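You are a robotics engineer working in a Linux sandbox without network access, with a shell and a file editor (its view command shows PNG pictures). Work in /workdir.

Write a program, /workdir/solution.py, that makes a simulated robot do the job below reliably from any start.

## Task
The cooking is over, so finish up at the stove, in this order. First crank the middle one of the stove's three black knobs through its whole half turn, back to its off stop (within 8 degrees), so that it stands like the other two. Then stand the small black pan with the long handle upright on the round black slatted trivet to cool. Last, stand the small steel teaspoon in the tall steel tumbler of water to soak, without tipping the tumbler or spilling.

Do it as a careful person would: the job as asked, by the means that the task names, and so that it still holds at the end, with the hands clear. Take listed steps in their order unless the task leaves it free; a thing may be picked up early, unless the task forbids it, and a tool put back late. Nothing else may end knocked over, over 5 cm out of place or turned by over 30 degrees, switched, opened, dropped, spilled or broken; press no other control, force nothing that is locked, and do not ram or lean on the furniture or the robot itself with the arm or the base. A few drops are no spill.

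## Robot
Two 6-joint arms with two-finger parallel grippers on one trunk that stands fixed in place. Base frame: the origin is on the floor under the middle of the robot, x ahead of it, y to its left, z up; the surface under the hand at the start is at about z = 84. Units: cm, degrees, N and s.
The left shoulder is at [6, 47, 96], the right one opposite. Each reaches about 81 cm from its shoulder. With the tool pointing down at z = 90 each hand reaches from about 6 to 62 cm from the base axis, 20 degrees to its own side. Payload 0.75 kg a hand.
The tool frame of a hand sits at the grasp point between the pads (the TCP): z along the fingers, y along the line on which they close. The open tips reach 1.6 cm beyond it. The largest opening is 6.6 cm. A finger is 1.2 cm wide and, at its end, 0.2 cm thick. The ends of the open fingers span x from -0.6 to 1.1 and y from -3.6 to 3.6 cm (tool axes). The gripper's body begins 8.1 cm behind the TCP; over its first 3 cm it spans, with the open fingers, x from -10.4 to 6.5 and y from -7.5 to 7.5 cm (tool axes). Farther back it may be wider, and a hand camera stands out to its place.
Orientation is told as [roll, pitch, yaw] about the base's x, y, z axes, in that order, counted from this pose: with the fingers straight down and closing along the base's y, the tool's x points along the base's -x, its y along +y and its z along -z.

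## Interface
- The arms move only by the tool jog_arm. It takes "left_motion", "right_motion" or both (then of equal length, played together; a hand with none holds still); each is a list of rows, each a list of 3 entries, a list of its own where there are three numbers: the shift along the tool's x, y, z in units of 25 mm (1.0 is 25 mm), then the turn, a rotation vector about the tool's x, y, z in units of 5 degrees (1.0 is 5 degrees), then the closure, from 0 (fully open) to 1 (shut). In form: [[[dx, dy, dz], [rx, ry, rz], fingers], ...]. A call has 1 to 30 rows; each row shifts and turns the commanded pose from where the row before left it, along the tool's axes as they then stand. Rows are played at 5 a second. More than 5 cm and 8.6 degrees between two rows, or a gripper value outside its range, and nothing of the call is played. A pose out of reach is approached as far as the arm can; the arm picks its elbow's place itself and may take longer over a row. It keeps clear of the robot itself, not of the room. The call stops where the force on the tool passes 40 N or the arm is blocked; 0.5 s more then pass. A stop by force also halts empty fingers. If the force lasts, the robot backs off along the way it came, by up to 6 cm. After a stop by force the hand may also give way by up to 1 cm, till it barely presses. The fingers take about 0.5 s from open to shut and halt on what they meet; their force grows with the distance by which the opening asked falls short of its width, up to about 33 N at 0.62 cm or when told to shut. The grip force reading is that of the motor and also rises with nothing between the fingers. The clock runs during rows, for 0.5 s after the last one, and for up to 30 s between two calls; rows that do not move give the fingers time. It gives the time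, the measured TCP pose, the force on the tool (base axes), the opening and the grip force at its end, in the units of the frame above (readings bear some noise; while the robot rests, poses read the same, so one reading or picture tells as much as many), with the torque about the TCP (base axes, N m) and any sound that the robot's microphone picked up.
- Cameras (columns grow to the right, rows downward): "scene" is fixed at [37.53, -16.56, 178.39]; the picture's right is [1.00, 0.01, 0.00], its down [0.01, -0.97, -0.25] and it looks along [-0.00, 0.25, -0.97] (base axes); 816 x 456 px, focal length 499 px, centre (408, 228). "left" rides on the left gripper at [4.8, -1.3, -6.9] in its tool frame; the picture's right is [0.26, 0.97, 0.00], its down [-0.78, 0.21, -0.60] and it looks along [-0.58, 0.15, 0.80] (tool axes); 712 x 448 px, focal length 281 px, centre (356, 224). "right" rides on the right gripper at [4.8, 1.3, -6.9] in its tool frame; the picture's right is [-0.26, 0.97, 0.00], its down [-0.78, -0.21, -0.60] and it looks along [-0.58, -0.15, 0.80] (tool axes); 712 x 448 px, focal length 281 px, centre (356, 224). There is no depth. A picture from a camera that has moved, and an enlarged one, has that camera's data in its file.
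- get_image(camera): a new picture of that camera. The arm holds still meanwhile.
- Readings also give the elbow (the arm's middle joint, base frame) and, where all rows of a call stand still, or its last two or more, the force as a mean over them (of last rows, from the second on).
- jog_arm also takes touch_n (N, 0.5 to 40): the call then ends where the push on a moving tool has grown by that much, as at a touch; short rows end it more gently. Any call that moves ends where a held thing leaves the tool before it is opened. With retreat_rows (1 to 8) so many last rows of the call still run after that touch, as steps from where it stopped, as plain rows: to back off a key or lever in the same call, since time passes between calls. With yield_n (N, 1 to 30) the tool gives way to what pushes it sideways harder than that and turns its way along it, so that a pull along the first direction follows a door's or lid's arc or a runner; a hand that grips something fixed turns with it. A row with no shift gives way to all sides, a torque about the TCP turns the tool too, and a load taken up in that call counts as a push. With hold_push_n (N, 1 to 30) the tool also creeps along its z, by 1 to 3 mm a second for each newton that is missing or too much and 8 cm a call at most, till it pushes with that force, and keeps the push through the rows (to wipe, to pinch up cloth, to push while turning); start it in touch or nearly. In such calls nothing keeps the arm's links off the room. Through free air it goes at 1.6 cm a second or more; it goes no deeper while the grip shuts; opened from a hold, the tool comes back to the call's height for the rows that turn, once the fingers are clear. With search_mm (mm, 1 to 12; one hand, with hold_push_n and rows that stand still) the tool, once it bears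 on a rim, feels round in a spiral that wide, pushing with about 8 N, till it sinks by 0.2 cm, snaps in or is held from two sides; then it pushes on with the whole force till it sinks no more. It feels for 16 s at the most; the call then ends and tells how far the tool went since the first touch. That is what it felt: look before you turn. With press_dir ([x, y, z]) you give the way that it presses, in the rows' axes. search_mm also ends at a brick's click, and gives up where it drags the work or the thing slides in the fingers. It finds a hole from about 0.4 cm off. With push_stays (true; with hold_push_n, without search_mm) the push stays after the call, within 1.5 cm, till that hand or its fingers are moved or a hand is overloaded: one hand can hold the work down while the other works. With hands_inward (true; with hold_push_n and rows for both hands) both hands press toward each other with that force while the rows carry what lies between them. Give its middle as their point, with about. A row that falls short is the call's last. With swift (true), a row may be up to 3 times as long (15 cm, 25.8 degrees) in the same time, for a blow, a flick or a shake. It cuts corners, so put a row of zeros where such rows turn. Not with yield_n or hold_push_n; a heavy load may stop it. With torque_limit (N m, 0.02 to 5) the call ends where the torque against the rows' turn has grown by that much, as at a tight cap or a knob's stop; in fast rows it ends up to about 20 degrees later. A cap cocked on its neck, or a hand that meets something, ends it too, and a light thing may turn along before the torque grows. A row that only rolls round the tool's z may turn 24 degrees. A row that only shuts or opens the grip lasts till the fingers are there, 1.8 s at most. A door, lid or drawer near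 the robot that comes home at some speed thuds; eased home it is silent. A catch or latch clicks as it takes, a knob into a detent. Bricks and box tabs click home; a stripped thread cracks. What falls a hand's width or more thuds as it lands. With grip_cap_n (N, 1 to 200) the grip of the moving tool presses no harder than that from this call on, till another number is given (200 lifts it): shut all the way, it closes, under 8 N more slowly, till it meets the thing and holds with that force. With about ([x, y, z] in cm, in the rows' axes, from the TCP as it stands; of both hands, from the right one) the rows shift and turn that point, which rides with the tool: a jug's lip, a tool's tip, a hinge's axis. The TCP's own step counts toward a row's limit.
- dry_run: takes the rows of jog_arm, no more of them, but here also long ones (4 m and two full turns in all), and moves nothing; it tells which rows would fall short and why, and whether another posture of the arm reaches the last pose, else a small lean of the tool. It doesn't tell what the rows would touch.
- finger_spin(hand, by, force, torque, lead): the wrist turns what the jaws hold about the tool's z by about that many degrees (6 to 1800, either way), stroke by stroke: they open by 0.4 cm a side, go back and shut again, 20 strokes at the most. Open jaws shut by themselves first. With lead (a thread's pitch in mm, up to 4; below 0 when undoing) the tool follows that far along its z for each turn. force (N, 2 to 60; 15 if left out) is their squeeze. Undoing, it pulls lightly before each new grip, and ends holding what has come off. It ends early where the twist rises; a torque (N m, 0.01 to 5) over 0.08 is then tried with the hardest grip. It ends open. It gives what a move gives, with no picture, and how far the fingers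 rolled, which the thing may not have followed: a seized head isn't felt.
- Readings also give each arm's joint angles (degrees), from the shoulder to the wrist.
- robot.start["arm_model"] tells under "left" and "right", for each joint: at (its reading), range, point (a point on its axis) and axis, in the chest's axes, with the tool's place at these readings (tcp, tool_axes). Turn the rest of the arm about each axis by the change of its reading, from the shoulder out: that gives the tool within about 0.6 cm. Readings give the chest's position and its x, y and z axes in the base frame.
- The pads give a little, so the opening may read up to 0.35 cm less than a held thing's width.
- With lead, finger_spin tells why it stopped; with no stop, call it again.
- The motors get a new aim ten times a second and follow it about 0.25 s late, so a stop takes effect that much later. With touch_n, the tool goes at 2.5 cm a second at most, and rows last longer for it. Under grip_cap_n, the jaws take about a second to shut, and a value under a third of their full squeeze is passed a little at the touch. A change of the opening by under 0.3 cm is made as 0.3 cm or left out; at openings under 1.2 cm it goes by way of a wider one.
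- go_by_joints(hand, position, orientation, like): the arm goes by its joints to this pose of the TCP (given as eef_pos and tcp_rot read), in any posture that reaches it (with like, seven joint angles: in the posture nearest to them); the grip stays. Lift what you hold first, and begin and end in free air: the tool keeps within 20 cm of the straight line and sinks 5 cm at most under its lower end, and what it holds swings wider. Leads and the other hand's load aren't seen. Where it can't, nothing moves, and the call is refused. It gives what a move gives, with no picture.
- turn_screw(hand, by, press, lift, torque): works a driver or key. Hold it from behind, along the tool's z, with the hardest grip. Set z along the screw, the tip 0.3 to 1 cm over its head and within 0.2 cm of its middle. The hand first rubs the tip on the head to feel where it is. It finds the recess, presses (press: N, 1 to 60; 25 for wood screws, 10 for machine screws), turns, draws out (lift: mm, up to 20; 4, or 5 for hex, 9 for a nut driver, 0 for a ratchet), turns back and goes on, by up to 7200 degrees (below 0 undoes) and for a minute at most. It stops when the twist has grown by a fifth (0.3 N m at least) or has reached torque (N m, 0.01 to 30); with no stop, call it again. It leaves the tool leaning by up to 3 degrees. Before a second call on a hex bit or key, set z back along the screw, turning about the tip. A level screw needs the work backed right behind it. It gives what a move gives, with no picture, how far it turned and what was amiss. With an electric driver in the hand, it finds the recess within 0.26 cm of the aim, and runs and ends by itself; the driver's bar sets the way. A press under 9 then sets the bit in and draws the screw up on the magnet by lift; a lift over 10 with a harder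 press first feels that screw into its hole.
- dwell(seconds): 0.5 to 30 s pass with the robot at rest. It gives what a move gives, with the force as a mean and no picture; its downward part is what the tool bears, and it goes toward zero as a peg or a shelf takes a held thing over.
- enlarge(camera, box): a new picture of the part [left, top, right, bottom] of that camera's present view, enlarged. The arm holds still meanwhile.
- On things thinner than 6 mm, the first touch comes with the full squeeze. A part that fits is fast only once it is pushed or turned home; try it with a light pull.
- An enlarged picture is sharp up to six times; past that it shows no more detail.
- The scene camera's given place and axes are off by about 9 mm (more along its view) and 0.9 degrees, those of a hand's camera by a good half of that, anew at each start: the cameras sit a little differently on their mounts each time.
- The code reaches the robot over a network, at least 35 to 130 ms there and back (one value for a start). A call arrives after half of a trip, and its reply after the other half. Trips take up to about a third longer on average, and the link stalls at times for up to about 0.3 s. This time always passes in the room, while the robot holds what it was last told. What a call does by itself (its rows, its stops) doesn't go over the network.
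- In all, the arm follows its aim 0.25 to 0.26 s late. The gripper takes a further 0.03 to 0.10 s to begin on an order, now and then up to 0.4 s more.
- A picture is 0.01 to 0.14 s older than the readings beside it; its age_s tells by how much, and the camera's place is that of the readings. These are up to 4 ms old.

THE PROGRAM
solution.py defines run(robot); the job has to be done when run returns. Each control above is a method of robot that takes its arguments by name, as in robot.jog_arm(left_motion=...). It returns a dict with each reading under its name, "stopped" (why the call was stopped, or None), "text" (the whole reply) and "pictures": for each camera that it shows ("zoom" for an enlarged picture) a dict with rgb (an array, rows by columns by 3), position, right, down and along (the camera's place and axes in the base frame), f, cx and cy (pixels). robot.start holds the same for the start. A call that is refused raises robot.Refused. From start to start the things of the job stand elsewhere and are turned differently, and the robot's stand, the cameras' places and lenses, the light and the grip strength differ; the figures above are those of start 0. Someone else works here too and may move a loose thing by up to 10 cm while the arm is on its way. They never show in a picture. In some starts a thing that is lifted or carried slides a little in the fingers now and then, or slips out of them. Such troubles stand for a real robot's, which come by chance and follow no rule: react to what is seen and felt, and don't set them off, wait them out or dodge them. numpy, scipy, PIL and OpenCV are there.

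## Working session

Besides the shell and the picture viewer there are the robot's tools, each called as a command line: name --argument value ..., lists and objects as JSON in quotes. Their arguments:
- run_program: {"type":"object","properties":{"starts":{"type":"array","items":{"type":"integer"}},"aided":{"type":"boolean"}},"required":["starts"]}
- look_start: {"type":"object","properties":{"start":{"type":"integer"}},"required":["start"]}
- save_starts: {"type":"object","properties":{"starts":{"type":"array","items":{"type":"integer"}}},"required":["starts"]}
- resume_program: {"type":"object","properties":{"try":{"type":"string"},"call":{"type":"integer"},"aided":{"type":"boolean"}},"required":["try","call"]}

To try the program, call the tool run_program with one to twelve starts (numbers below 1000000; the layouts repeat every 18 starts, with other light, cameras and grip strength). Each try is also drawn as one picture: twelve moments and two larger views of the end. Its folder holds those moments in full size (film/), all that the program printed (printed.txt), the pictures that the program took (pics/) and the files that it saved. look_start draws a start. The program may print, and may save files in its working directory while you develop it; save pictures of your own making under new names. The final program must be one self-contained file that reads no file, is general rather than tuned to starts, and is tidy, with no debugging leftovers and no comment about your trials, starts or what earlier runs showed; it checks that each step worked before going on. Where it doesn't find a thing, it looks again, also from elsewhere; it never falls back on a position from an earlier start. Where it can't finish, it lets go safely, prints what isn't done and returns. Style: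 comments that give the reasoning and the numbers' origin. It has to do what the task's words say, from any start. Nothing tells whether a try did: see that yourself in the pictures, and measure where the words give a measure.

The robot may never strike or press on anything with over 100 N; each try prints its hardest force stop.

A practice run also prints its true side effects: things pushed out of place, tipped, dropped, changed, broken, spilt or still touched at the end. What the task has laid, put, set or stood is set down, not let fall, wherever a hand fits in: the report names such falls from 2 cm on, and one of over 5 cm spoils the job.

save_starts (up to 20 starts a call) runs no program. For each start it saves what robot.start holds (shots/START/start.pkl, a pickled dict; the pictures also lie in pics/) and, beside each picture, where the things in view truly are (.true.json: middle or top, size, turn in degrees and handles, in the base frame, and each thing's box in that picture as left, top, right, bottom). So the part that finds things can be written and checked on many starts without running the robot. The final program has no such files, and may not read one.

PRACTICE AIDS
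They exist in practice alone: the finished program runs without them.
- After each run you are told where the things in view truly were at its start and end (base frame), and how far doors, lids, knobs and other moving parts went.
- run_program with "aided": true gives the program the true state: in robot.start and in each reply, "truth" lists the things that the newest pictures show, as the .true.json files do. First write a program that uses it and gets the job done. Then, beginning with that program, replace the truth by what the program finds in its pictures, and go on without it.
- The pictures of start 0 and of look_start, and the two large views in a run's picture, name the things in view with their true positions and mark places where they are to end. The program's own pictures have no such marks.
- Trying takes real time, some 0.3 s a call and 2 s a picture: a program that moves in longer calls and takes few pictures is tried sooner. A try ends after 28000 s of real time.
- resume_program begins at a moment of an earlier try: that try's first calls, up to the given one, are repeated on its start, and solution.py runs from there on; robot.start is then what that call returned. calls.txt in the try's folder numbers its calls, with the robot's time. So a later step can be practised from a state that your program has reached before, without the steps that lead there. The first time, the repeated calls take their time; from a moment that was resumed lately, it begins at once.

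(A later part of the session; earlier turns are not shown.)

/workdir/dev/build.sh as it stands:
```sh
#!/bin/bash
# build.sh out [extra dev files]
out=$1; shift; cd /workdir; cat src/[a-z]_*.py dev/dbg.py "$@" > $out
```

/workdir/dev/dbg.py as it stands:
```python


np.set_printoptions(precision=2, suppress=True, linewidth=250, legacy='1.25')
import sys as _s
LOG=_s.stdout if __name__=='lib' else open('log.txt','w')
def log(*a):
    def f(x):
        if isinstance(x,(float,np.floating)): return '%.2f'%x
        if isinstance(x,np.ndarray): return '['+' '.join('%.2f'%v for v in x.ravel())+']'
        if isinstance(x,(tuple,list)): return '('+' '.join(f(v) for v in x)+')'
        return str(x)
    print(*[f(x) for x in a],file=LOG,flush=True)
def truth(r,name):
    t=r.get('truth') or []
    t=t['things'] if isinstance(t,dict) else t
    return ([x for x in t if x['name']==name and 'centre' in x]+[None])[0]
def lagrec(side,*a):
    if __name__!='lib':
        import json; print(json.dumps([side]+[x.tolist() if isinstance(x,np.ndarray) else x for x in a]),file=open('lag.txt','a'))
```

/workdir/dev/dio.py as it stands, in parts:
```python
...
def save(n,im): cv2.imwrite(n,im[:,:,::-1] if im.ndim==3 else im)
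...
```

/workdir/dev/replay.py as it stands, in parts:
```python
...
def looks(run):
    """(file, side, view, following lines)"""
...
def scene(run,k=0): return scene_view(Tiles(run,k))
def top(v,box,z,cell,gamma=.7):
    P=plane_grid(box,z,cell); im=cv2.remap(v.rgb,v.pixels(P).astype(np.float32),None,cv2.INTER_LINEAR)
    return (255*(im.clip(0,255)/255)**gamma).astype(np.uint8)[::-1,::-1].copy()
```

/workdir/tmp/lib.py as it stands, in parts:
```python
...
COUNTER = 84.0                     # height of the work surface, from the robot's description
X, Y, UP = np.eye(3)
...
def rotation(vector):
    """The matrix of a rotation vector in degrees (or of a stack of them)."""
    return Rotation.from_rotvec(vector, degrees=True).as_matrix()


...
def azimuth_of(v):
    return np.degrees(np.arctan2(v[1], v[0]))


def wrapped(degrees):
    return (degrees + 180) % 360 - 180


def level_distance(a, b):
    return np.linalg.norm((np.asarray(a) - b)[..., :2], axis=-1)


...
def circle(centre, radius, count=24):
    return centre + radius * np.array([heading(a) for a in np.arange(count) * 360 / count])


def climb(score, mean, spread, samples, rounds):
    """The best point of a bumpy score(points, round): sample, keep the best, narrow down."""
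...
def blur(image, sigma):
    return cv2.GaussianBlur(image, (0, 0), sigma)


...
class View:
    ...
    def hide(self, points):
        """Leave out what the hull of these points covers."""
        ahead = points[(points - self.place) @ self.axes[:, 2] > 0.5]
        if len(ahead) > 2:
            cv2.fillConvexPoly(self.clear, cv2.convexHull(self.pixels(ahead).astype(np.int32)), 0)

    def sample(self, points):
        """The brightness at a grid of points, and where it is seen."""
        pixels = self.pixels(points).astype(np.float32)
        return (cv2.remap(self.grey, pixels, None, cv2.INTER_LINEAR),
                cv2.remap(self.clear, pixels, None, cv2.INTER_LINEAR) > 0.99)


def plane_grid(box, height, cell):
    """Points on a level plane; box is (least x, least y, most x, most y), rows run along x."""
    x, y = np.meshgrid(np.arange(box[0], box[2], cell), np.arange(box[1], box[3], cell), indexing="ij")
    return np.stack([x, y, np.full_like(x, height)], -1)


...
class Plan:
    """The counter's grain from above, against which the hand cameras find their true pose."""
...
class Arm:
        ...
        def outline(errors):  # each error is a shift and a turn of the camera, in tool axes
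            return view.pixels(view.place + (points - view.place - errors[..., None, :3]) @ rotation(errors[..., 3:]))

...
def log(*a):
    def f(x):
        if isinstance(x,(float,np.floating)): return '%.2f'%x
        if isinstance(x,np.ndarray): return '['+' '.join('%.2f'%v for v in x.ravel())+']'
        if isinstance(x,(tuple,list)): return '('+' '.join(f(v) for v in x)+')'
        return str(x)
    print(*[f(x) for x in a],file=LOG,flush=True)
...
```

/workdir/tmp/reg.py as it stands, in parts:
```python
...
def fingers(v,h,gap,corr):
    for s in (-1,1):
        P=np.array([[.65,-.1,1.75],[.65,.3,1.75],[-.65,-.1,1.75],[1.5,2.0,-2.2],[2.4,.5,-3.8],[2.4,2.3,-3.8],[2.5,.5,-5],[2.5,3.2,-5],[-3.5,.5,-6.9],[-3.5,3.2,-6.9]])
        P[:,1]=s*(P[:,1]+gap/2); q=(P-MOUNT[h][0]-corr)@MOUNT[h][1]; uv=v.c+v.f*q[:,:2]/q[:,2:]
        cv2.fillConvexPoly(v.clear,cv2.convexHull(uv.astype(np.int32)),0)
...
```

View /workdir/tmp/o.png

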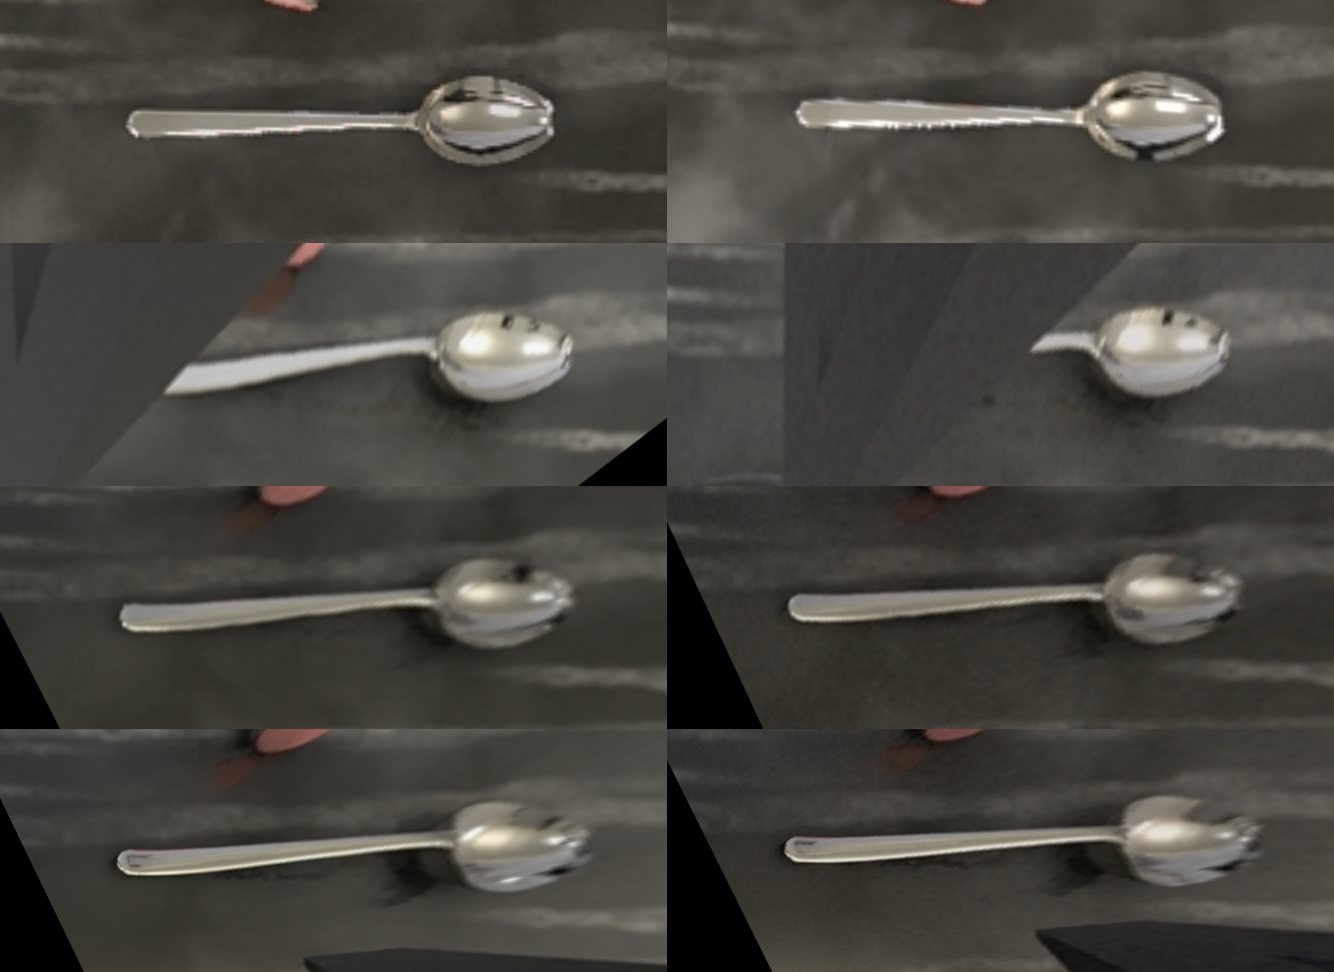

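```bash
cd /workdir
python3 - <<'E'
p='src/c_view.py'; s=open(p).read()
s=s.replace('''    def sample(self, points):
        """The brightness at a grid of points, and where it is seen."""
        pixels = self.pixels(points).astype(np.float32)
        return (cv2.remap(self.grey, pixels, None, cv2.INTER_LINEAR),
                cv2.remap(self.clear, pixels, None, cv2.INTER_LINEAR) > 0.99)
''','''    def sample(self, points):
        """The brightness at a grid of points, and where it is seen."""
        pixels = self.pixels(points).astype(np.float32)
        return (cv2.remap(self.grey, pixels, None, cv2.INTER_LINEAR),
                cv2.remap(self.clear, pixels, None, cv2.INTER_LINEAR) > 0.99)
''')
open(p,'w').write(s)
E
cat > src/f_things.py <<'E'
# ------------------------------------------------------------------------- seeing the things

def strokes(points):
    """A line through these points as short strokes: the middle and the direction of each."""
    points = np.array(points, float)
    return np.stack([(points[1:] + points[:-1]) / 2, np.diff(points, axis=0)], 1)


def ring(radius, height, count=48):
    return strokes(circle(height * UP, radius, count)[np.r_[:count, 0]])


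def both_sides(profile, count):
    """The two edges of a handle along x, from rows of (x, half width, height)."""
    along = np.linspace(profile[0][0], profile[-1][0], count + 1)
    edge = np.column_stack([np.interp(along, [row[0] for row in profile], column) for column in np.transpose(profile)])
    return np.concatenate([strokes(edge), strokes(edge * [1, -1, 1])])


# Outlines in parts, which count alike, about the point where the thing stands on the counter.
PAN_RADIUS, PAN_HEIGHT, PAN_LENGTH = 6.45, 4.3, 18.2  # the last from the bowl's middle to the handle's end
PAN = [ring(PAN_RADIUS, PAN_HEIGHT), ring(4.2, 0.3)]
PAN_HANDLE = [both_sides([(7, 0.3, 4.3), (9.6, 0.3, 4.9)], 6), both_sides([(10, 0.7, 5.0), (17, 0.7, 6.0)], 14)]
TRIVET_RADIUS, TRIVET_HEIGHT = 9.0, 1.8
TRIVET = [ring(TRIVET_RADIUS, TRIVET_HEIGHT - 0.3, 64), ring(8.1, TRIVET_HEIGHT, 64)]
TUMBLER_RADIUS, TUMBLER_HEIGHT, TUMBLER_FLOOR = 3.8, 10.4, 0.4
TUMBLER = [ring(TUMBLER_RADIUS - 0.05, TUMBLER_HEIGHT)]
# The spoon's point is where it is gripped, 3.8 cm from the handle's end: the last 3 cm lie too
# flat on the counter, and the rest of its length must reach the tumbler's floor.
SPOON_END, SPOON_BOWL, SPOON_TIP, SPOON_GRIP_HEIGHT = -3.8, 7.95, 10.2, 0.55
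SPOON = [both_sides([(-3.5, 0.44, 0.15), (-1.8, 0.42, 0.2), (0, 0.36, 0.55), (3, 0.26, 1.2), (5.3, 0.22, 1.4)], 22),
         ring(1, 1.05, 32) * [2.25, 1.43, 1] + [[SPOON_BOWL, 0, 0], [0, 0, 0]],
         strokes([(-3.55, 0.42, 0.15), (SPOON_END, 0.15, 0.15), (SPOON_END, -0.15, 0.15), (-3.55, -0.42, 0.15)])[[0, 1, 1, 2]]]


class Thing:
    """Where a thing stands, the azimuth of its own x, and how well its outline fits there."""

    def __init__(self, place, azimuth=0.0, fit=0.0):
        self.place, self.azimuth, self.fit = np.array(place, float), azimuth, fit

    def at(self, points):
        return self.place + np.array(points, float) @ rotation(self.azimuth * UP).T


def edge_field(grey, seen, sigma):
    """Edges as complex numbers of twice their normal's angle, so that both flanks of a line
    agree and clutter cancels. Strength saturates at a step of about a fifth in brightness."""
    grey = blur(grey, sigma)
    slope = (cv2.Sobel(grey, -1, 1, 0) + 1j * cv2.Sobel(grey, -1, 0, 1)) * sigma / 8
    return slope ** 2 / (np.abs(slope) ** 2 + 0.04 ** 2) * cv2.erode(seen.astype(np.uint8), np.ones((5, 5)))


def candidates(view, outline, box, azimuths, count):
    """The likeliest poses on the whole counter, from the view laid flat at the outline's height."""
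    cell, height = 0.15, outline[0][:, 0, 2].mean()
    grid = plane_grid(box, COUNTER + height, cell)
    field = np.pad(edge_field(*view.sample(grid), 1.0), 100)
    field = cv2.resize(blur(np.dstack([field.real, field.imag]).astype(np.float32), 1.2), None, fx=0.5, fy=0.5, interpolation=cv2.INTER_AREA)
    rows, columns = np.array(field.shape[:2]) - 100
    scores = np.zeros((len(azimuths), rows, columns), np.float32)
    for score, azimuth in zip(scores, azimuths):
        for part in (part for part in outline if abs(part[:, 0, 2].mean() - height) < 1):
            for point, direction in part @ rotation(azimuth * UP).T:
                i, j = np.round(point[:2] / (2 * cell)).astype(int) + 50
                angle = np.radians(-2 * azimuth_of(direction))
                score += field[i:i + rows, j:j + columns] @ np.float32([np.cos(angle), np.sin(angle)])
    best, found = scores.max(0), []
    for _ in range(count):
        i, j = np.unravel_index(best.argmax(), best.shape)
        found.append(Thing(grid[2 * i, 2 * j] - height * UP, azimuths[scores[:, i, j].argmax()]))
        best[max(i - 5, 0):i + 6, max(j - 5, 0):j + 6] = -1e3
    return found


def outline_fits(view, field, outline, poses):
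    """For poses (x, y, z, azimuth): how well the outline's strokes lie on edges, from 0 to 1.
    What is hidden counts as a poor fit, so that nothing is found behind the fingers."""
    turns, fits = rotation(poses[:, 3:] * UP).transpose(0, 2, 1), []
    for part in outline:
        points = poses[:, None, :3] + part[:, 0] @ turns
        pixels = view.pixels(points)
        along = (view.pixels(points + 0.1 * part[:, 1] @ turns) - pixels) @ [1, 1j]
        pixels = pixels.astype(np.float32)
        edges = cv2.remap(field, pixels, None, cv2.INTER_LINEAR) @ [1, -1j]
        seen = cv2.remap(view.clear, pixels, None, cv2.INTER_LINEAR)
        fits.append(np.sum(-(edges * along ** 2).real / (np.abs(along) ** 2 + 1e-9) * seen, 1) / np.maximum(seen.sum(1), 0.45 * len(part)))
    return np.average(fits, 0, np.sqrt([len(part) for part in outline]))


def settle(view, outline, guess, cm, degrees=0.0, rise=0.0):
    """The pose near guess at which the outline fits the view best; the rest says how far to seek."""
    scale = view.focal / np.linalg.norm(guess.place - view.place)  # pixels for a cm
    sigma = np.clip(scale / 14, 0.8, 2)
    field = edge_field(view.grey, view.clear > 0, sigma)
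    field = np.dstack([field.real, field.imag]).astype(np.float32)
    start = np.append(guess.place, guess.azimuth)

    def score(poses, index):
        smear = 0.3 * cm * scale * 0.65 ** index
        return outline_fits(view, blur(field, smear) if smear > 0.7 else field, outline, poses)

    pose = climb(score, start, [cm, cm, rise, degrees], 500, 12)
    return Thing(pose[:3], pose[3], outline_fits(view, field, outline, pose[None])[0])
E
dev/build.sh tmp/lib.py; cat > tmp/ft.py <<'E'
import sys,time; sys.path[:0]=['dev','tmp']
from replay import *
for r in sorted(glob.glob('runs/012_*')+glob.glob('runs/015_start1[16]')):
    v=scene(r); print(r[5:])
    for name,o,az in (('pan',PAN,[0]),('trivet',TRIVET,[0]),('tumbler',TUMBLER,[0]),('spoon',SPOON,range(0,360,5))):
        t=time.time(); c=candidates(v,o,Plan.BOX,list(az),4); t1=time.time()
        f=[settle(v,o,g,.3,2 if len(az)>1 else 0) for g in c]
        print('  ',name,'%.1f %.1f'%(t1-t,time.time()-t1),' '.join('(%.1f %.1f %.0f) %.2f'%(*x.place[:2],x.azimuth,x.fit) for x in f))
E
python3 tmp/ft.py
```

```text
012_start1
   pan 0.0 0.4 (42.8 7.7 0) 0.77 (44.4 7.6 0) 0.38 (67.3 -40.7 0) 0.20 (39.2 33.4 0) 0.22
   trivet 0.0 0.5 (38.8 31.7 0) 0.70 (38.0 31.7 0) 0.35 (39.7 31.6 0) 0.49 (41.9 5.4 0) 0.23
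   tumbler 0.0 0.3 (44.8 -13.3 0) 0.81 (44.3 7.9 0) 0.73 (34.4 10.0 0) 0.29 (43.0 10.1 0) 0.34
   spoon 0.2 0.4 (55.9 1.9 271) 0.91 (39.3 29.8 88) 0.49 (35.1 29.9 87) 0.55 (35.1 28.4 88) 0.62
012_start10
   pan 0.0 0.4 (40.2 2.8 0) 0.65 (41.6 3.7 0) 0.37 (39.7 4.4 0) 0.33 (39.5 3.8 0) 0.30
   trivet 0.0 0.5 (36.3 26.7 0) 0.70 (37.1 26.6 0) 0.46 (35.4 26.5 0) 0.35 (40.0 5.5 0) 0.19
   tumbler 0.0 0.3 (42.1 -18.0 0) 0.79 (41.4 5.6 0) 0.63 (39.9 4.6 0) 0.33 (42.5 3.3 0) 0.27
   spoon 0.2 0.3 (53.0 -3.0 271) 0.85 (33.4 30.1 272) 0.61 (33.4 23.0 87) 0.60 (36.1 24.8 88) 0.50
012_start12
   pan 0.0 0.4 (43.8 3.0 0) 0.65 (45.2 2.3 0) 0.35 (40.4 29.1 0) 0.23 (40.5 23.3 0) 0.19
   trivet 0.0 0.5 (40.1 27.4 0) 0.55 (39.3 27.1 0) 0.31 (43.9 -26.3 0) 0.20 (46.2 -26.1 0) 0.21
   tumbler 0.0 0.3 (45.1 -18.6 0) 0.83 (44.7 3.3 0) 0.50 (43.9 5.5 0) 0.33 (42.8 0.9 0) 0.35
   spoon 0.2 0.3 (56.9 -3.3 269) 0.87 (34.4 25.4 86) 0.56 (36.4 25.1 86) 0.51 (40.6 25.6 86) 0.53
012_start14
   pan 0.0 0.4 (45.2 9.3 0) 0.74 (46.8 9.1 0) 0.40 (68.1 -39.9 0) 0.25 (45.8 10.7 0) 0.37
   trivet 0.0 0.4 (41.5 33.4 0) 0.59 (42.0 32.7 0) 0.40 (46.1 6.8 0) 0.23 (45.5 -19.3 0) 0.22
   tumbler 0.0 0.3 (46.9 -11.8 0) 0.85 (47.4 9.9 0) 0.72 (45.6 9.5 0) 0.35 (46.1 12.0 0) 0.35
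   spoon 0.2 0.4 (58.3 3.3 269) 0.90 (42.0 31.8 86) 0.56 (46.1 30.6 86) 0.57 (42.0 34.9 269) 0.58
012_start4
   pan 0.0 0.4 (42.6 6.8 0) 0.78 (44.1 5.2 0) 0.43 (42.9 5.2 0) 0.35 (40.3 26.8 0) 0.35
   trivet 0.0 0.5 (39.0 31.1 0) 0.71 (40.0 30.4 0) 0.49 (45.1 8.1 0) 0.23 (33.1 -4.2 0) 0.25
   tumbler 0.0 0.3 (44.3 -14.4 0) 0.69 (45.0 4.5 0) 0.46 (48.4 -16.9 0) 0.48 (43.5 3.9 0) 0.38
   spoon 0.2 0.3 (38.4 29.8 92) 0.46 (40.4 29.5 93) 0.49 (40.6 33.1 266) 0.50 (36.6 33.7 268) 0.52
012_start5
   pan 0.0 0.4 (39.9 3.6 0) 0.86 (41.7 3.4 0) 0.42 (41.2 4.0 0) 0.36 (36.0 23.6 0) 0.28
   trivet 0.0 0.5 (36.1 27.3 0) 0.79 (36.9 26.8 0) 0.51 (40.7 6.2 0) 0.27 (32.7 27.4 0) 0.23
   tumbler 0.0 0.3 (41.7 2.2 0) 0.87 (41.8 -17.2 0) 0.78 (39.1 1.4 0) 0.36 (41.2 3.8 0) 0.35
   spoon 0.2 0.3 (52.6 -2.2 270) 0.87 (37.5 25.2 94) 0.46 (32.6 30.0 272) 0.62 (34.5 25.5 87) 0.59
012_start7
   pan 0.0 0.4 (42.2 3.8 0) 0.79 (43.5 3.5 0) 0.47 (65.1 -44.5 0) 0.18 (39.2 29.5 0) 0.20
   trivet 0.0 0.4 (38.3 27.8 0) 0.73 (39.0 27.5 0) 0.52 (43.0 6.1 0) 0.28 (35.6 27.2 0) 0.24
   tumbler 0.0 0.2 (43.8 -17.3 0) 0.83 (44.2 3.4 0) 0.78 (42.4 3.3 0) 0.37 (43.5 4.6 0) 0.34
   spoon 0.2 0.3 (34.5 31.7 264) 0.60 (55.2 -2.1 270) 0.89 (40.1 25.7 87) 0.57 (34.9 26.2 92) 0.55
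012_start8
   pan 0.0 0.4 (43.7 5.0 0) 0.68 (44.5 3.3 0) 0.41 (45.0 4.7 0) 0.34 (43.2 3.2 0) 0.34
   trivet 0.0 0.4 (40.0 29.0 0) 0.73 (40.6 28.5 0) 0.47 (40.1 28.2 0) 0.42 (39.1 28.9 0) 0.38
   tumbler 0.0 0.3 (44.1 2.2 0) 0.69 (45.4 -16.1 0) 0.64 (57.4 52.4 0) 0.51 (42.0 1.7 0) 0.36
   spoon 0.2 0.4 (56.6 -1.0 269) 0.91 (35.8 31.6 269) 0.53 (39.9 30.5 270) 0.51 (39.8 27.6 88) 0.46
015_start11
   pan 0.0 0.4 (41.5 5.2 0) 0.62 (42.9 4.0 0) 0.38 (37.9 25.4 0) 0.29 (39.9 5.7 0) 0.27
   trivet 0.0 0.5 (37.5 29.6 0) 0.50 (36.5 29.6 0) 0.31 (39.0 29.0 0) 0.38 (41.5 7.4 0) 0.22
   tumbler 0.0 0.3 (43.6 -16.3 0) 0.75 (42.6 3.9 0) 0.49 (40.3 2.8 0) 0.34 (42.3 5.4 0) 0.32
   spoon 0.2 0.4 (54.8 -1.0 270) 0.89 (37.4 27.8 88) 0.51 (37.5 30.7 271) 0.53 (39.5 27.6 88) 0.54
015_start16
   pan 0.0 0.4 (41.8 9.9 0) 0.65 (43.4 10.3 0) 0.36 (64.0 -40.7 0) 0.26 (43.8 10.2 0) 0.36
   trivet 0.0 0.5 (38.9 33.9 0) 0.51 (37.3 34.0 0) 0.30 (41.8 12.3 0) 0.20 (42.2 8.2 0) 0.20
   tumbler 0.0 0.3 (43.6 -11.1 0) 0.80 (44.3 11.2 0) 0.54 (42.5 11.1 0) 0.31 (44.2 13.0 0) 0.35
   spoon 0.2 0.4 (38.4 32.4 87) 0.59 (54.9 3.8 269) 0.88 (42.6 37.3 269) 0.64 (38.5 35.8 272) 0.60
```

```bash
cd /workdir; cat > tmp/ft2.py <<'E'
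import sys,time; sys.path[:0]=['dev','tmp']
from replay import *
from replay import top
def draw(im,v,o,t,box,z,cell,col=(255,0,0)):
    for part in o:
        for p in t.at(part[:,0]):
            q=v.place+(p-v.place)*(z-v.place[2])/(p[2]-v.place[2])
            i,j=(q[0]-box[0])/cell,(q[1]-box[1])/cell; cv2.circle(im,(int(round(im.shape[1]-1-j)),int(round(im.shape[0]-1-i))),1,col,-1)
if __name__=='__main__':
  ims=[]
  for r in ('012_start4','012_start12'):
    v=scene('runs/'+r); box=(28,-23,60,42); cell=.05; im=top(v,box,85,cell)
    pan=settle(v,PAN,candidates(v,PAN,Plan.BOX,[0],1)[0],.3); tr=settle(v,TRIVET,candidates(v,TRIVET,Plan.BOX,[0],1)[0],.3)
    tu=settle(v,TUMBLER,Thing(pan.place+[2,-21.2,0]),.6); sp=settle(v,SPOON,Thing(pan.place+[13,-6,0],270),.5,3); print(sp.fit)
    pan.azimuth=-90
    for o,t in((PAN+PAN_HANDLE,pan),(TRIVET,tr),(TUMBLER,tu),(SPOON,sp)): draw(im,v,o,t,box,85,cell)
    ims.append(im)
  dio.save('tmp/o.png',np.vstack(ims))
E
python3 tmp/ft2.py
```

```text
0.7329049405063008
0.8685926388566271
```

View /workdir/tmp/o.png

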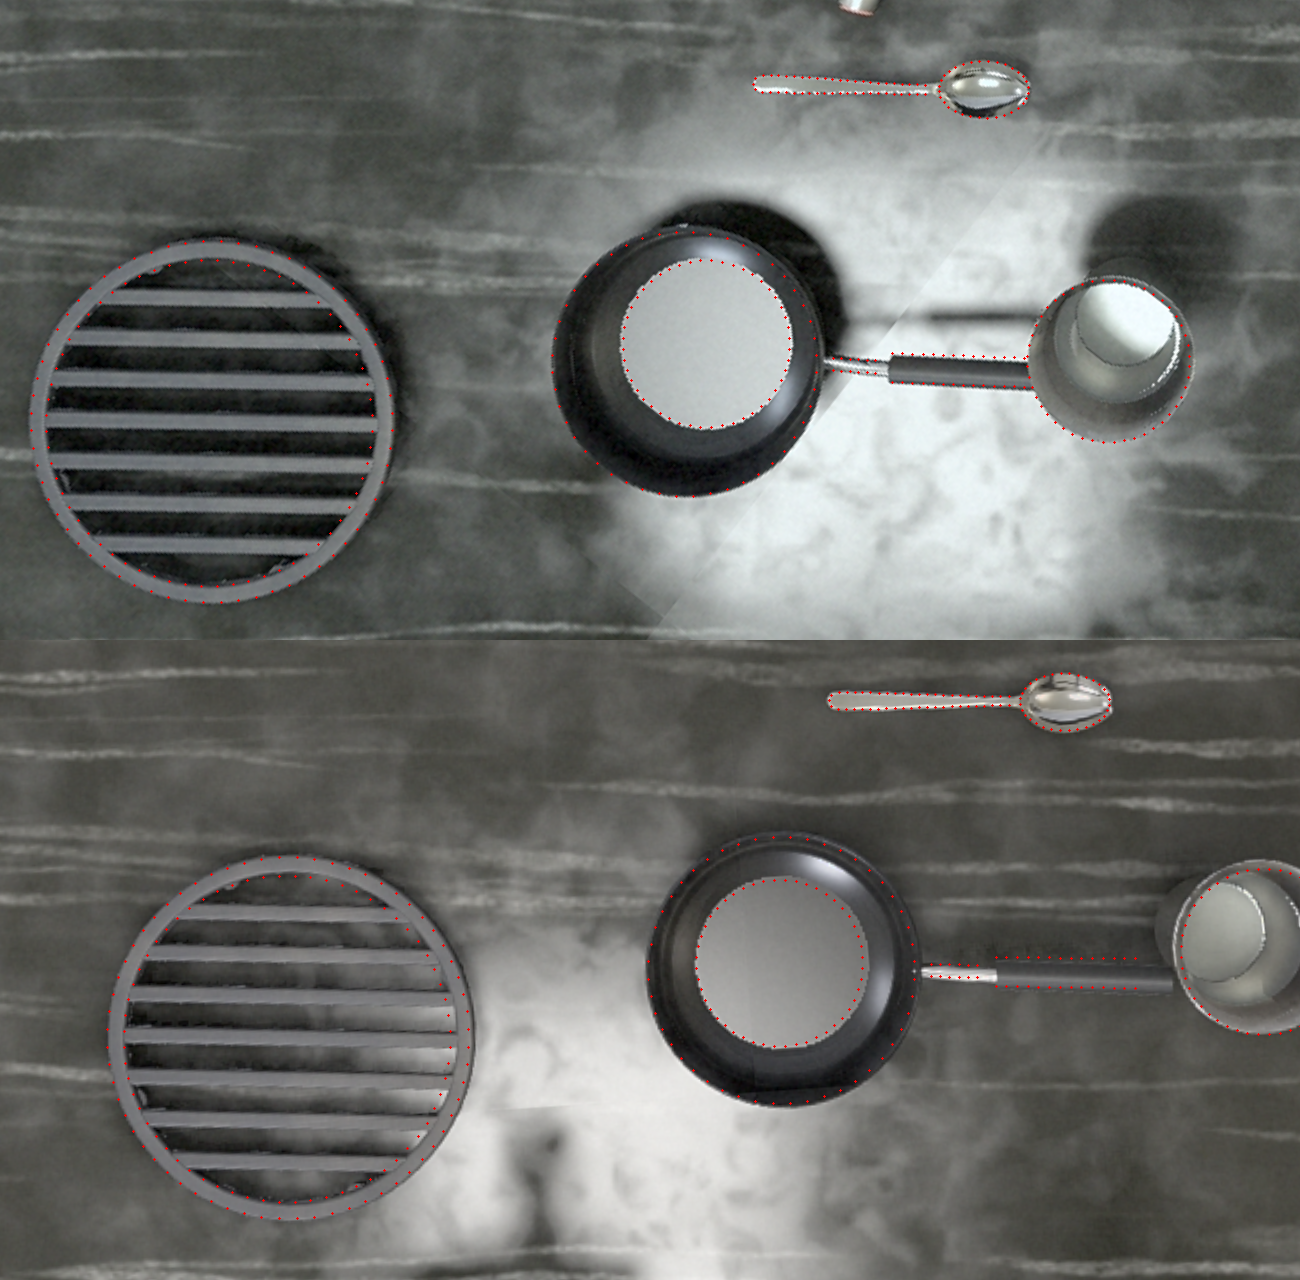

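```bash
cd /workdir; python3 - <<'E'
p='src/f_things.py'; s=open(p).read()
s=s.replace("score += field[i:i + rows, j:j + columns] @ np.float32([np.cos(angle), np.sin(angle)])","score += field[i:i + rows, j:j + columns] @ np.float32([np.cos(angle), np.sin(angle)]) / len(part) ** 0.5")
s+='''

def find(view, outline, least, azimuths=(0,)):
    """The best fit on the whole counter, or None if it is under least."""
    guesses = candidates(view, outline, Plan.BOX, azimuths, 4 if len(azimuths) == 1 else 10)
    found = [settle(view, outline, guess, 0.3, 0 if len(azimuths) == 1 else 2) for guess in guesses]
    log("find", [(thing.place[:2], thing.fit) for thing in sorted(found, key=lambda t: -t.fit)[:2]])
    best = max(found, key=lambda thing: thing.fit)
    return best if best.fit > least else None


def turn_pan(view, pan, azimuths):
    """Give the pan that one of the azimuths at which its handle fits best."""
    field = edge_field(view.grey, view.clear > 0, 1.0)
    fits = outline_fits(view, np.dstack([field.real, field.imag]).astype(np.float32), PAN_HANDLE,
                        np.array([[*pan.place, azimuth] for azimuth in azimuths]))
    log("handle", azimuths[fits.argmax()], fits.max(), fits[np.abs(wrapped(azimuths - azimuths[fits.argmax()])) > 12].max())
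    pan.azimuth = azimuths[fits.argmax()]


def drum(thing, radius, height):
    """Points round a round thing, for hiding it."""
    return np.vstack([circle(thing.place, radius), circle(thing.place + height * UP, radius)])
'''
open(p,'w').write(s)
E
dev/build.sh tmp/lib.py; cat > tmp/ft.py <<'E'
import sys,time; sys.path[:0]=['dev','tmp']
from replay import *
lib.log=lambda *a:None
for r in sorted(glob.glob('runs/012_*')+glob.glob('runs/015_start1[16]')):
    v=scene(r); pan=find(v,PAN,.4); tr=find(v,TRIVET,.3); v2=scene(r); v2.hide(drum(pan,6.6,4.3)); tu=find(v2,TUMBLER,.4)
    sc=level_distance(tr.place,tu.place)/np.hypot(6,45); need=(v.place[2]-88)*(1-1/sc)
    out=[]
    for o,t in ((TRIVET,tr),(TRIVET[:1],tr),(TRIVET[1:],tr),(PAN[:1],pan),(PAN[1:],pan),(TUMBLER,tu)):
        f=settle(v,o,t,.6,0,1.5); f=settle(v,o,f,.2,0,.6); out.append('%5.2f (%.2f)'%(f.place[2]-84-need,f.fit))
    print(r[9:].ljust(8),'scale %.3f need %5.2f'%(sc,need),*out)
E
python3 tmp/ft.py
```

```text
start1   scale 1.001 need  0.10  0.68 (0.73) -0.32 (0.87)  1.90 (0.78)  2.04 (0.85)  2.56 (0.91) -0.90 (0.86)
start10  scale 0.993 need -0.64  0.92 (0.71) -0.88 (0.87)  1.76 (0.81) -1.24 (0.81)  2.08 (0.73)  2.98 (0.93)
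start12  scale 1.021 need  1.93  0.08 (0.71) -1.17 (0.87)  0.98 (0.72) -0.85 (0.82)  1.77 (0.89) -1.32 (0.85)
start14  scale 1.004 need  0.33  0.94 (0.71) -0.30 (0.89)  2.07 (0.73) -1.10 (0.77)  2.31 (0.90) -0.46 (0.86)
start4   scale 1.009 need  1.10  0.43 (0.79) -1.02 (0.94)  1.90 (0.79)  1.29 (0.93)  2.35 (0.89) -4.44 (0.81)
start5   scale 0.989 need -1.04  0.64 (0.80) -0.64 (0.94)  1.28 (0.77)  1.34 (0.95)  2.74 (0.91)  3.33 (0.91)
start7   scale 1.002 need  0.19  0.50 (0.77) -1.08 (0.93)  1.51 (0.77)  1.19 (0.95)  2.80 (0.90)  1.01 (0.85)
start8   scale 1.001 need  0.11  0.62 (0.79) -0.32 (0.93)  1.30 (0.78)  1.40 (0.87)  2.05 (0.81) -4.61 (0.68)
start11  scale 1.018 need  1.63  0.84 (0.78) -0.12 (0.94)  1.54 (0.79)  1.05 (0.93)  2.09 (0.89)  2.28 (0.93)
start16  scale 0.998 need -0.22  2.18 (0.67) -1.47 (0.68)  5.73 (0.65)  1.57 (0.82)  3.71 (0.87)  4.01 (0.93)
```

```bash
cd /workdir; python3 - <<'E'
p='src/f_things.py'; s=open(p).read()
s=s.replace("PAN_RADIUS, PAN_HEIGHT, PAN_LENGTH = 6.45,","PAN_RADIUS, PAN_HEIGHT, PAN_LENGTH = 6.5,").replace("ring(4.2, 0.3)","ring(4.3, 0.3)")
s=s.replace("ring(TRIVET_RADIUS, TRIVET_HEIGHT - 0.3, 64), ring(8.1, TRIVET_HEIGHT, 64)","ring(TRIVET_RADIUS, TRIVET_HEIGHT - 0.3, 64), ring(8.24, TRIVET_HEIGHT, 64)").replace("= 9.0, 1.8","= 8.95, 1.8")
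a=s.index("class Thing:"); b=s.index("def edge_field")
s=s[:a]+'''class Thing:
    """A thing's place and axes, and how well its outline fits there."""

    def __init__(self, place, axes=np.eye(3), fit=0.0):
        self.place, self.axes, self.fit = np.array(place, float), axes, fit
        self.azimuth = azimuth_of(axes[:, 0])

    def at(self, points):
        return self.place + np.array(points, float) @ self.axes.T

    def carried(self, old, new):
        """Where it gets when the hand that holds it goes from the pose old to new."""
        turn = new[1] @ old[1].T
        return Thing(new[0] + turn @ (self.place - old[0]), turn @ self.axes)

    def drum(self, radius, height):
        """Points round it, if it is round."""
        return self.at(np.vstack([circle(0 * UP, radius), circle(height * UP, radius)]))


'''+s[b:]
s=s.replace('''    return slope ** 2 / (np.abs(slope) ** 2 + 0.04 ** 2) * cv2.erode(seen.astype(np.uint8), np.ones((5, 5)))''','''    field = slope ** 2 / (np.abs(slope) ** 2 + 0.04 ** 2) * cv2.erode(seen.astype(np.uint8), np.ones((5, 5)))
    return np.dstack([field.real, field.imag]).astype(np.float32)''')
s=s.replace('''    field = np.pad(edge_field(*view.sample(grid), 1.0), 100)
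    field = cv2.resize(blur(np.dstack([field.real, field.imag]).astype(np.float32), 1.2), None, fx=0.5, fy=0.5, interpolation=cv2.INTER_AREA)
    rows, columns = np.array(field.shape[:2]) - 100
''','''    field = blur(edge_field(*view.sample(grid), 1.0), 1.3)[::2, ::2]
    rows, columns = field.shape[:2]
    field = np.pad(field, ((50, 50), (50, 50), (0, 0)))
''').replace("height * UP, azimuths[scores[:, i, j].argmax()]))","height * UP, rotation(azimuths[scores[:, i, j].argmax()] * UP)))")
s=s.replace("def candidates(view, outline, box, azimuths, count):","def candidates(view, outline, azimuths, count):").replace("plane_grid(box, COUNTER + height","plane_grid(Plan.BOX, COUNTER + height")
a=s.index("def outline_fits")
s=s[:a]+'''def outline_fits(view, field, outline, places, axes):
    """For many poses: how well the outline's strokes lie on edges, from 0 to 1. A part that is
    more than half hidden loses by that, so that nothing is found behind the fingers."""
    turns, fits = axes.transpose(0, 2, 1), []
    for part in outline:
        points = places[:, None] + part[:, 0] @ turns
        pixels = view.pixels(points)
        along = (view.pixels(points + 0.1 * part[:, 1] @ turns) - pixels) @ [1, 1j]
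        edges, seen = (cv2.remap(image, pixels.astype(np.float32), None, cv2.INTER_LINEAR) for image in (field, view.clear))
        agreement = -(edges @ [1, -1j] * along ** 2).real / (np.abs(along) ** 2 + 1e-9)
        fits.append(np.sum(agreement * seen, 1) / np.maximum(seen.sum(1), 0.45 * len(part)))
    return np.average(fits, 0, np.sqrt([len(part) for part in outline]))


def settle(view, outline, guess, shifts, turns=(0, 0, 0), pivot=(0, 0, 0)):
    """The pose near guess at which the outline fits the view best. It is sought by about so many
    cm along the thing's own axes, and by so many degrees about them at its point pivot."""
    scale = view.focal / np.linalg.norm(guess.place - view.place)  # pixels for a cm
    field = edge_field(view.grey, view.clear > 0, np.clip(scale / 14, 0.8, 2))
    reach = scale * max(*shifts, max(turns) / 8)  # a degree moves a point 7 cm out by an eighth of a cm

    def poses(changes):
        axes = guess.axes @ rotation(changes[:, 3:])
        return guess.at(changes[:, :3] + pivot) - axes @ pivot, axes

    def score(changes, index):
        return outline_fits(view, blur(field, max(0.3 * reach * 0.65 ** index, 0.5)), outline, *poses(changes))

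    places, axes = poses(climb(score, np.zeros(6), [*shifts, *turns], 500, 12)[None])
    return Thing(places[0], axes[0], outline_fits(view, field, outline, places, axes)[0])


def find(view, outline, least, azimuths=(0,)):
    """The best fit on the whole counter, or None if it is under least."""
    turns = (0, 0, 2 if len(azimuths) > 1 else 0)
    found = [settle(view, outline, guess, (0.3, 0.3, 0), turns) for guess in candidates(view, outline, azimuths, 8)]
    log("find", [(thing.place[:2], thing.fit) for thing in sorted(found, key=lambda t: -t.fit)[:2]])
    best = max(found, key=lambda thing: thing.fit)
    return best if best.fit > least else None


def with_handle(view, pan):
    """The pan, turned to where its handle fits best."""
    axes = pan.axes @ rotation(np.outer(np.arange(0, 360, 0.5), UP))
    fits = outline_fits(view, edge_field(view.grey, view.clear > 0, 1.0), PAN_HANDLE, np.tile(pan.place, (len(axes), 1)), axes)
    log("handle", azimuth_of(axes[fits.argmax(), :, 0]), fits.max(), np.roll(fits, -fits.argmax())[30:-30].max())
    return Thing(pan.place, axes[fits.argmax()], pan.fit)
'''
open(p,'w').write(s)
E
dev/build.sh tmp/lib.py; cat > tmp/ft.py <<'E'
import sys,time; sys.path[:0]=['dev','tmp']
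from replay import *
import builtins
def lg(*a):
    if a[0]=='find': print('%s %.2f/%.2f'%(a[1][0][0].round(1),a[1][0][1],a[1][1][1]),end=' ')
    if a[0]=='handle': print('h %.0f %.2f/%.2f'%a[1:],end=' ')
lib.log=lg
for r in sorted(glob.glob('runs/012_*')):
    v=scene(r,1); print(r[9:].ljust(8),end=''); pan=with_handle(v,find(v,PAN,.4)); v.hide(pan.drum(6.8,4.3)); tr=find(v,TRIVET,.3); v.hide(tr.drum(9,1.8)); tu=find(v,TUMBLER,.4); v.hide(tu.drum(3.8,10.4)); sp=find(v,SPOON,.4,range(0,360,5)); print()
    L=looks(r); LL=[x[2] for x in L if x[1]=='left'][-4:]; R=[x[2] for x in L if x[1]=='right'][-1]
    o=[]
    for n,vv,ol,t,tn in (('pan',LL[0],PAN,pan,0),('pan',LL[1],PAN,pan,0),('tr',LL[0],TRIVET,tr,0),('sp',LL[2],SPOON,sp,3),('sp',LL[3],SPOON,sp,3),('tu',R,TUMBLER,tu,0)):
        f=settle(vv,ol,t,(.5,.5,0),(0,0,tn)); g=settle(vv,ol,Thing(t.place+[4,-2,0],t.axes),(.5,.5,0),(0,0,tn)); o.append('%s %s %.2f/%.2f'%(n,(f.place-t.place)[:2].round(1),f.fit,g.fit))
    print('      ',*o)
E
python3 tmp/ft.py
```

```text
start1  [42.8  7.7] 0.84/0.38 h -88 0.71/0.39 [38.8 31.7] 0.80/0.57 [ 44.8 -13.4] 0.83/0.31 [55.9  2. ] 0.91/0.48 
       pan [ 0.2 -0.1] 0.69/0.22 pan [ 0.1 -0. ] 0.57/0.14 tr [-0.1  0.2] 0.54/0.39 sp [-0.  -0.1] 0.82/0.29 sp [-0.1 -0.1] 0.81/0.30 tu [ 0.  -0.2] 0.80/0.46
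start10 [40.2  2.8] 0.67/0.38 h -89 0.58/0.42 [36.3 26.7] 0.77/0.50 [ 42.1 -18. ] 0.78/0.33 [54.4  3.2] 0.85/0.45 
       pan [0.1 0. ] 0.75/0.19 pan [0.2 0. ] 0.69/0.14 tr [0.  0.1] 0.52/0.27 sp [-1.2 -0.8] 0.31/0.38 sp [0.  0.1] 0.72/0.25 tu [-0.6 -0.4] 0.91/0.32
start12 [43.7  2.9] 0.80/0.37 h -90 0.71/0.32 [40.1 27.3] 0.67/0.49 [ 45.2 -18.6] 0.82/0.35 [56.9 -3.3] 0.87/0.50 
       pan [0.1 0. ] 0.55/0.10 pan [0.1 0.1] 0.54/0.11 tr [-0.1  0. ] 0.53/0.17 sp [-0.  0.] 0.82/0.32 sp [-0.1  0. ] 0.80/0.29 tu [ 0.6 -0.1] 0.67/0.32
start14 [45.3  9.3] 0.81/0.42 h -90 0.73/0.41 [41.6 33.5] 0.74/0.44 [ 46.9 -11.8] 0.85/0.34 [58.3  3.3] 0.90/0.50 
       pan [ 1.1 -1.1] 0.36/0.29 pan [ 0.3 -0.1] 0.61/0.10 tr [ 0.8 -1.3] 0.27/0.23 sp [-0. -0.] 0.79/0.31 sp [-0.  -0.1] 0.81/0.24 tu [-0.3 -0.3] 0.82/0.27
start4  [42.6  6.8] 0.81/0.42 h -91 0.83/0.28 [39.  31.1] 0.81/0.50 [ 44.3 -14.4] 0.69/0.47 [55.6  0.7] 0.74/0.50 
       pan [ 0.1 -0.1] 0.68/0.23 pan [ 0.1 -0.2] 0.53/0.19 tr [-0.  -0.1] 0.34/0.30 sp [-0.  -0.3] 0.73/0.43 sp [ 0.  -0.1] 0.71/0.31 tu [-1.1 -0.7] 0.67/0.28
start5  [39.9  3.6] 0.88/0.40 h -90 0.73/0.24 [36.1 27.3] 0.69/0.53 [ 41.8 -17.2] 0.78/0.74 [52.7 -2.3] 0.87/0.49 
       pan [-0.  -0.2] 0.77/0.33 pan [ 0.1 -0.2] 0.67/0.19 tr [0. 0.] 0.41/0.33 sp [-0. -0.] 0.75/0.26 sp [-0.  -0.1] 0.69/0.24 tu [-0.7 -0.5] 0.87/0.35
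start7  [42.2  3.8] 0.89/0.89 h -90 0.76/0.45 [38.3 27.9] 0.82/0.58 [ 43.8 -17.3] 0.83/0.31 [55.2 -2.1] 0.89/0.56 
       pan [ 0.  -0.2] 0.65/0.16 pan [ 0.1 -0.1] 0.57/0.24 tr [-0.2 -0.1] 0.61/0.32 sp [ 0.  -0.1] 0.82/0.24 sp [ 0.  -0.1] 0.82/0.28 tu [ 0.  -0.2] 0.80/0.31
start8  [43.7  5. ] 0.77/0.40 h -91 0.78/0.37 [39.9 29.1] 0.82/0.48 [ 45.4 -16.1] 0.64/0.51 [56.6 -1. ] 0.91/0.52 
       pan [-0.  -0.1] 0.64/0.14 pan [ 0.  -0.1] 0.62/0.13 tr [-0.1 -0.1] 0.60/0.24 sp [-0.1 -0.1] 0.84/0.33 sp [-0. -0.] 0.75/0.33 tu [-0.6 -0.8] 0.62/0.32
```

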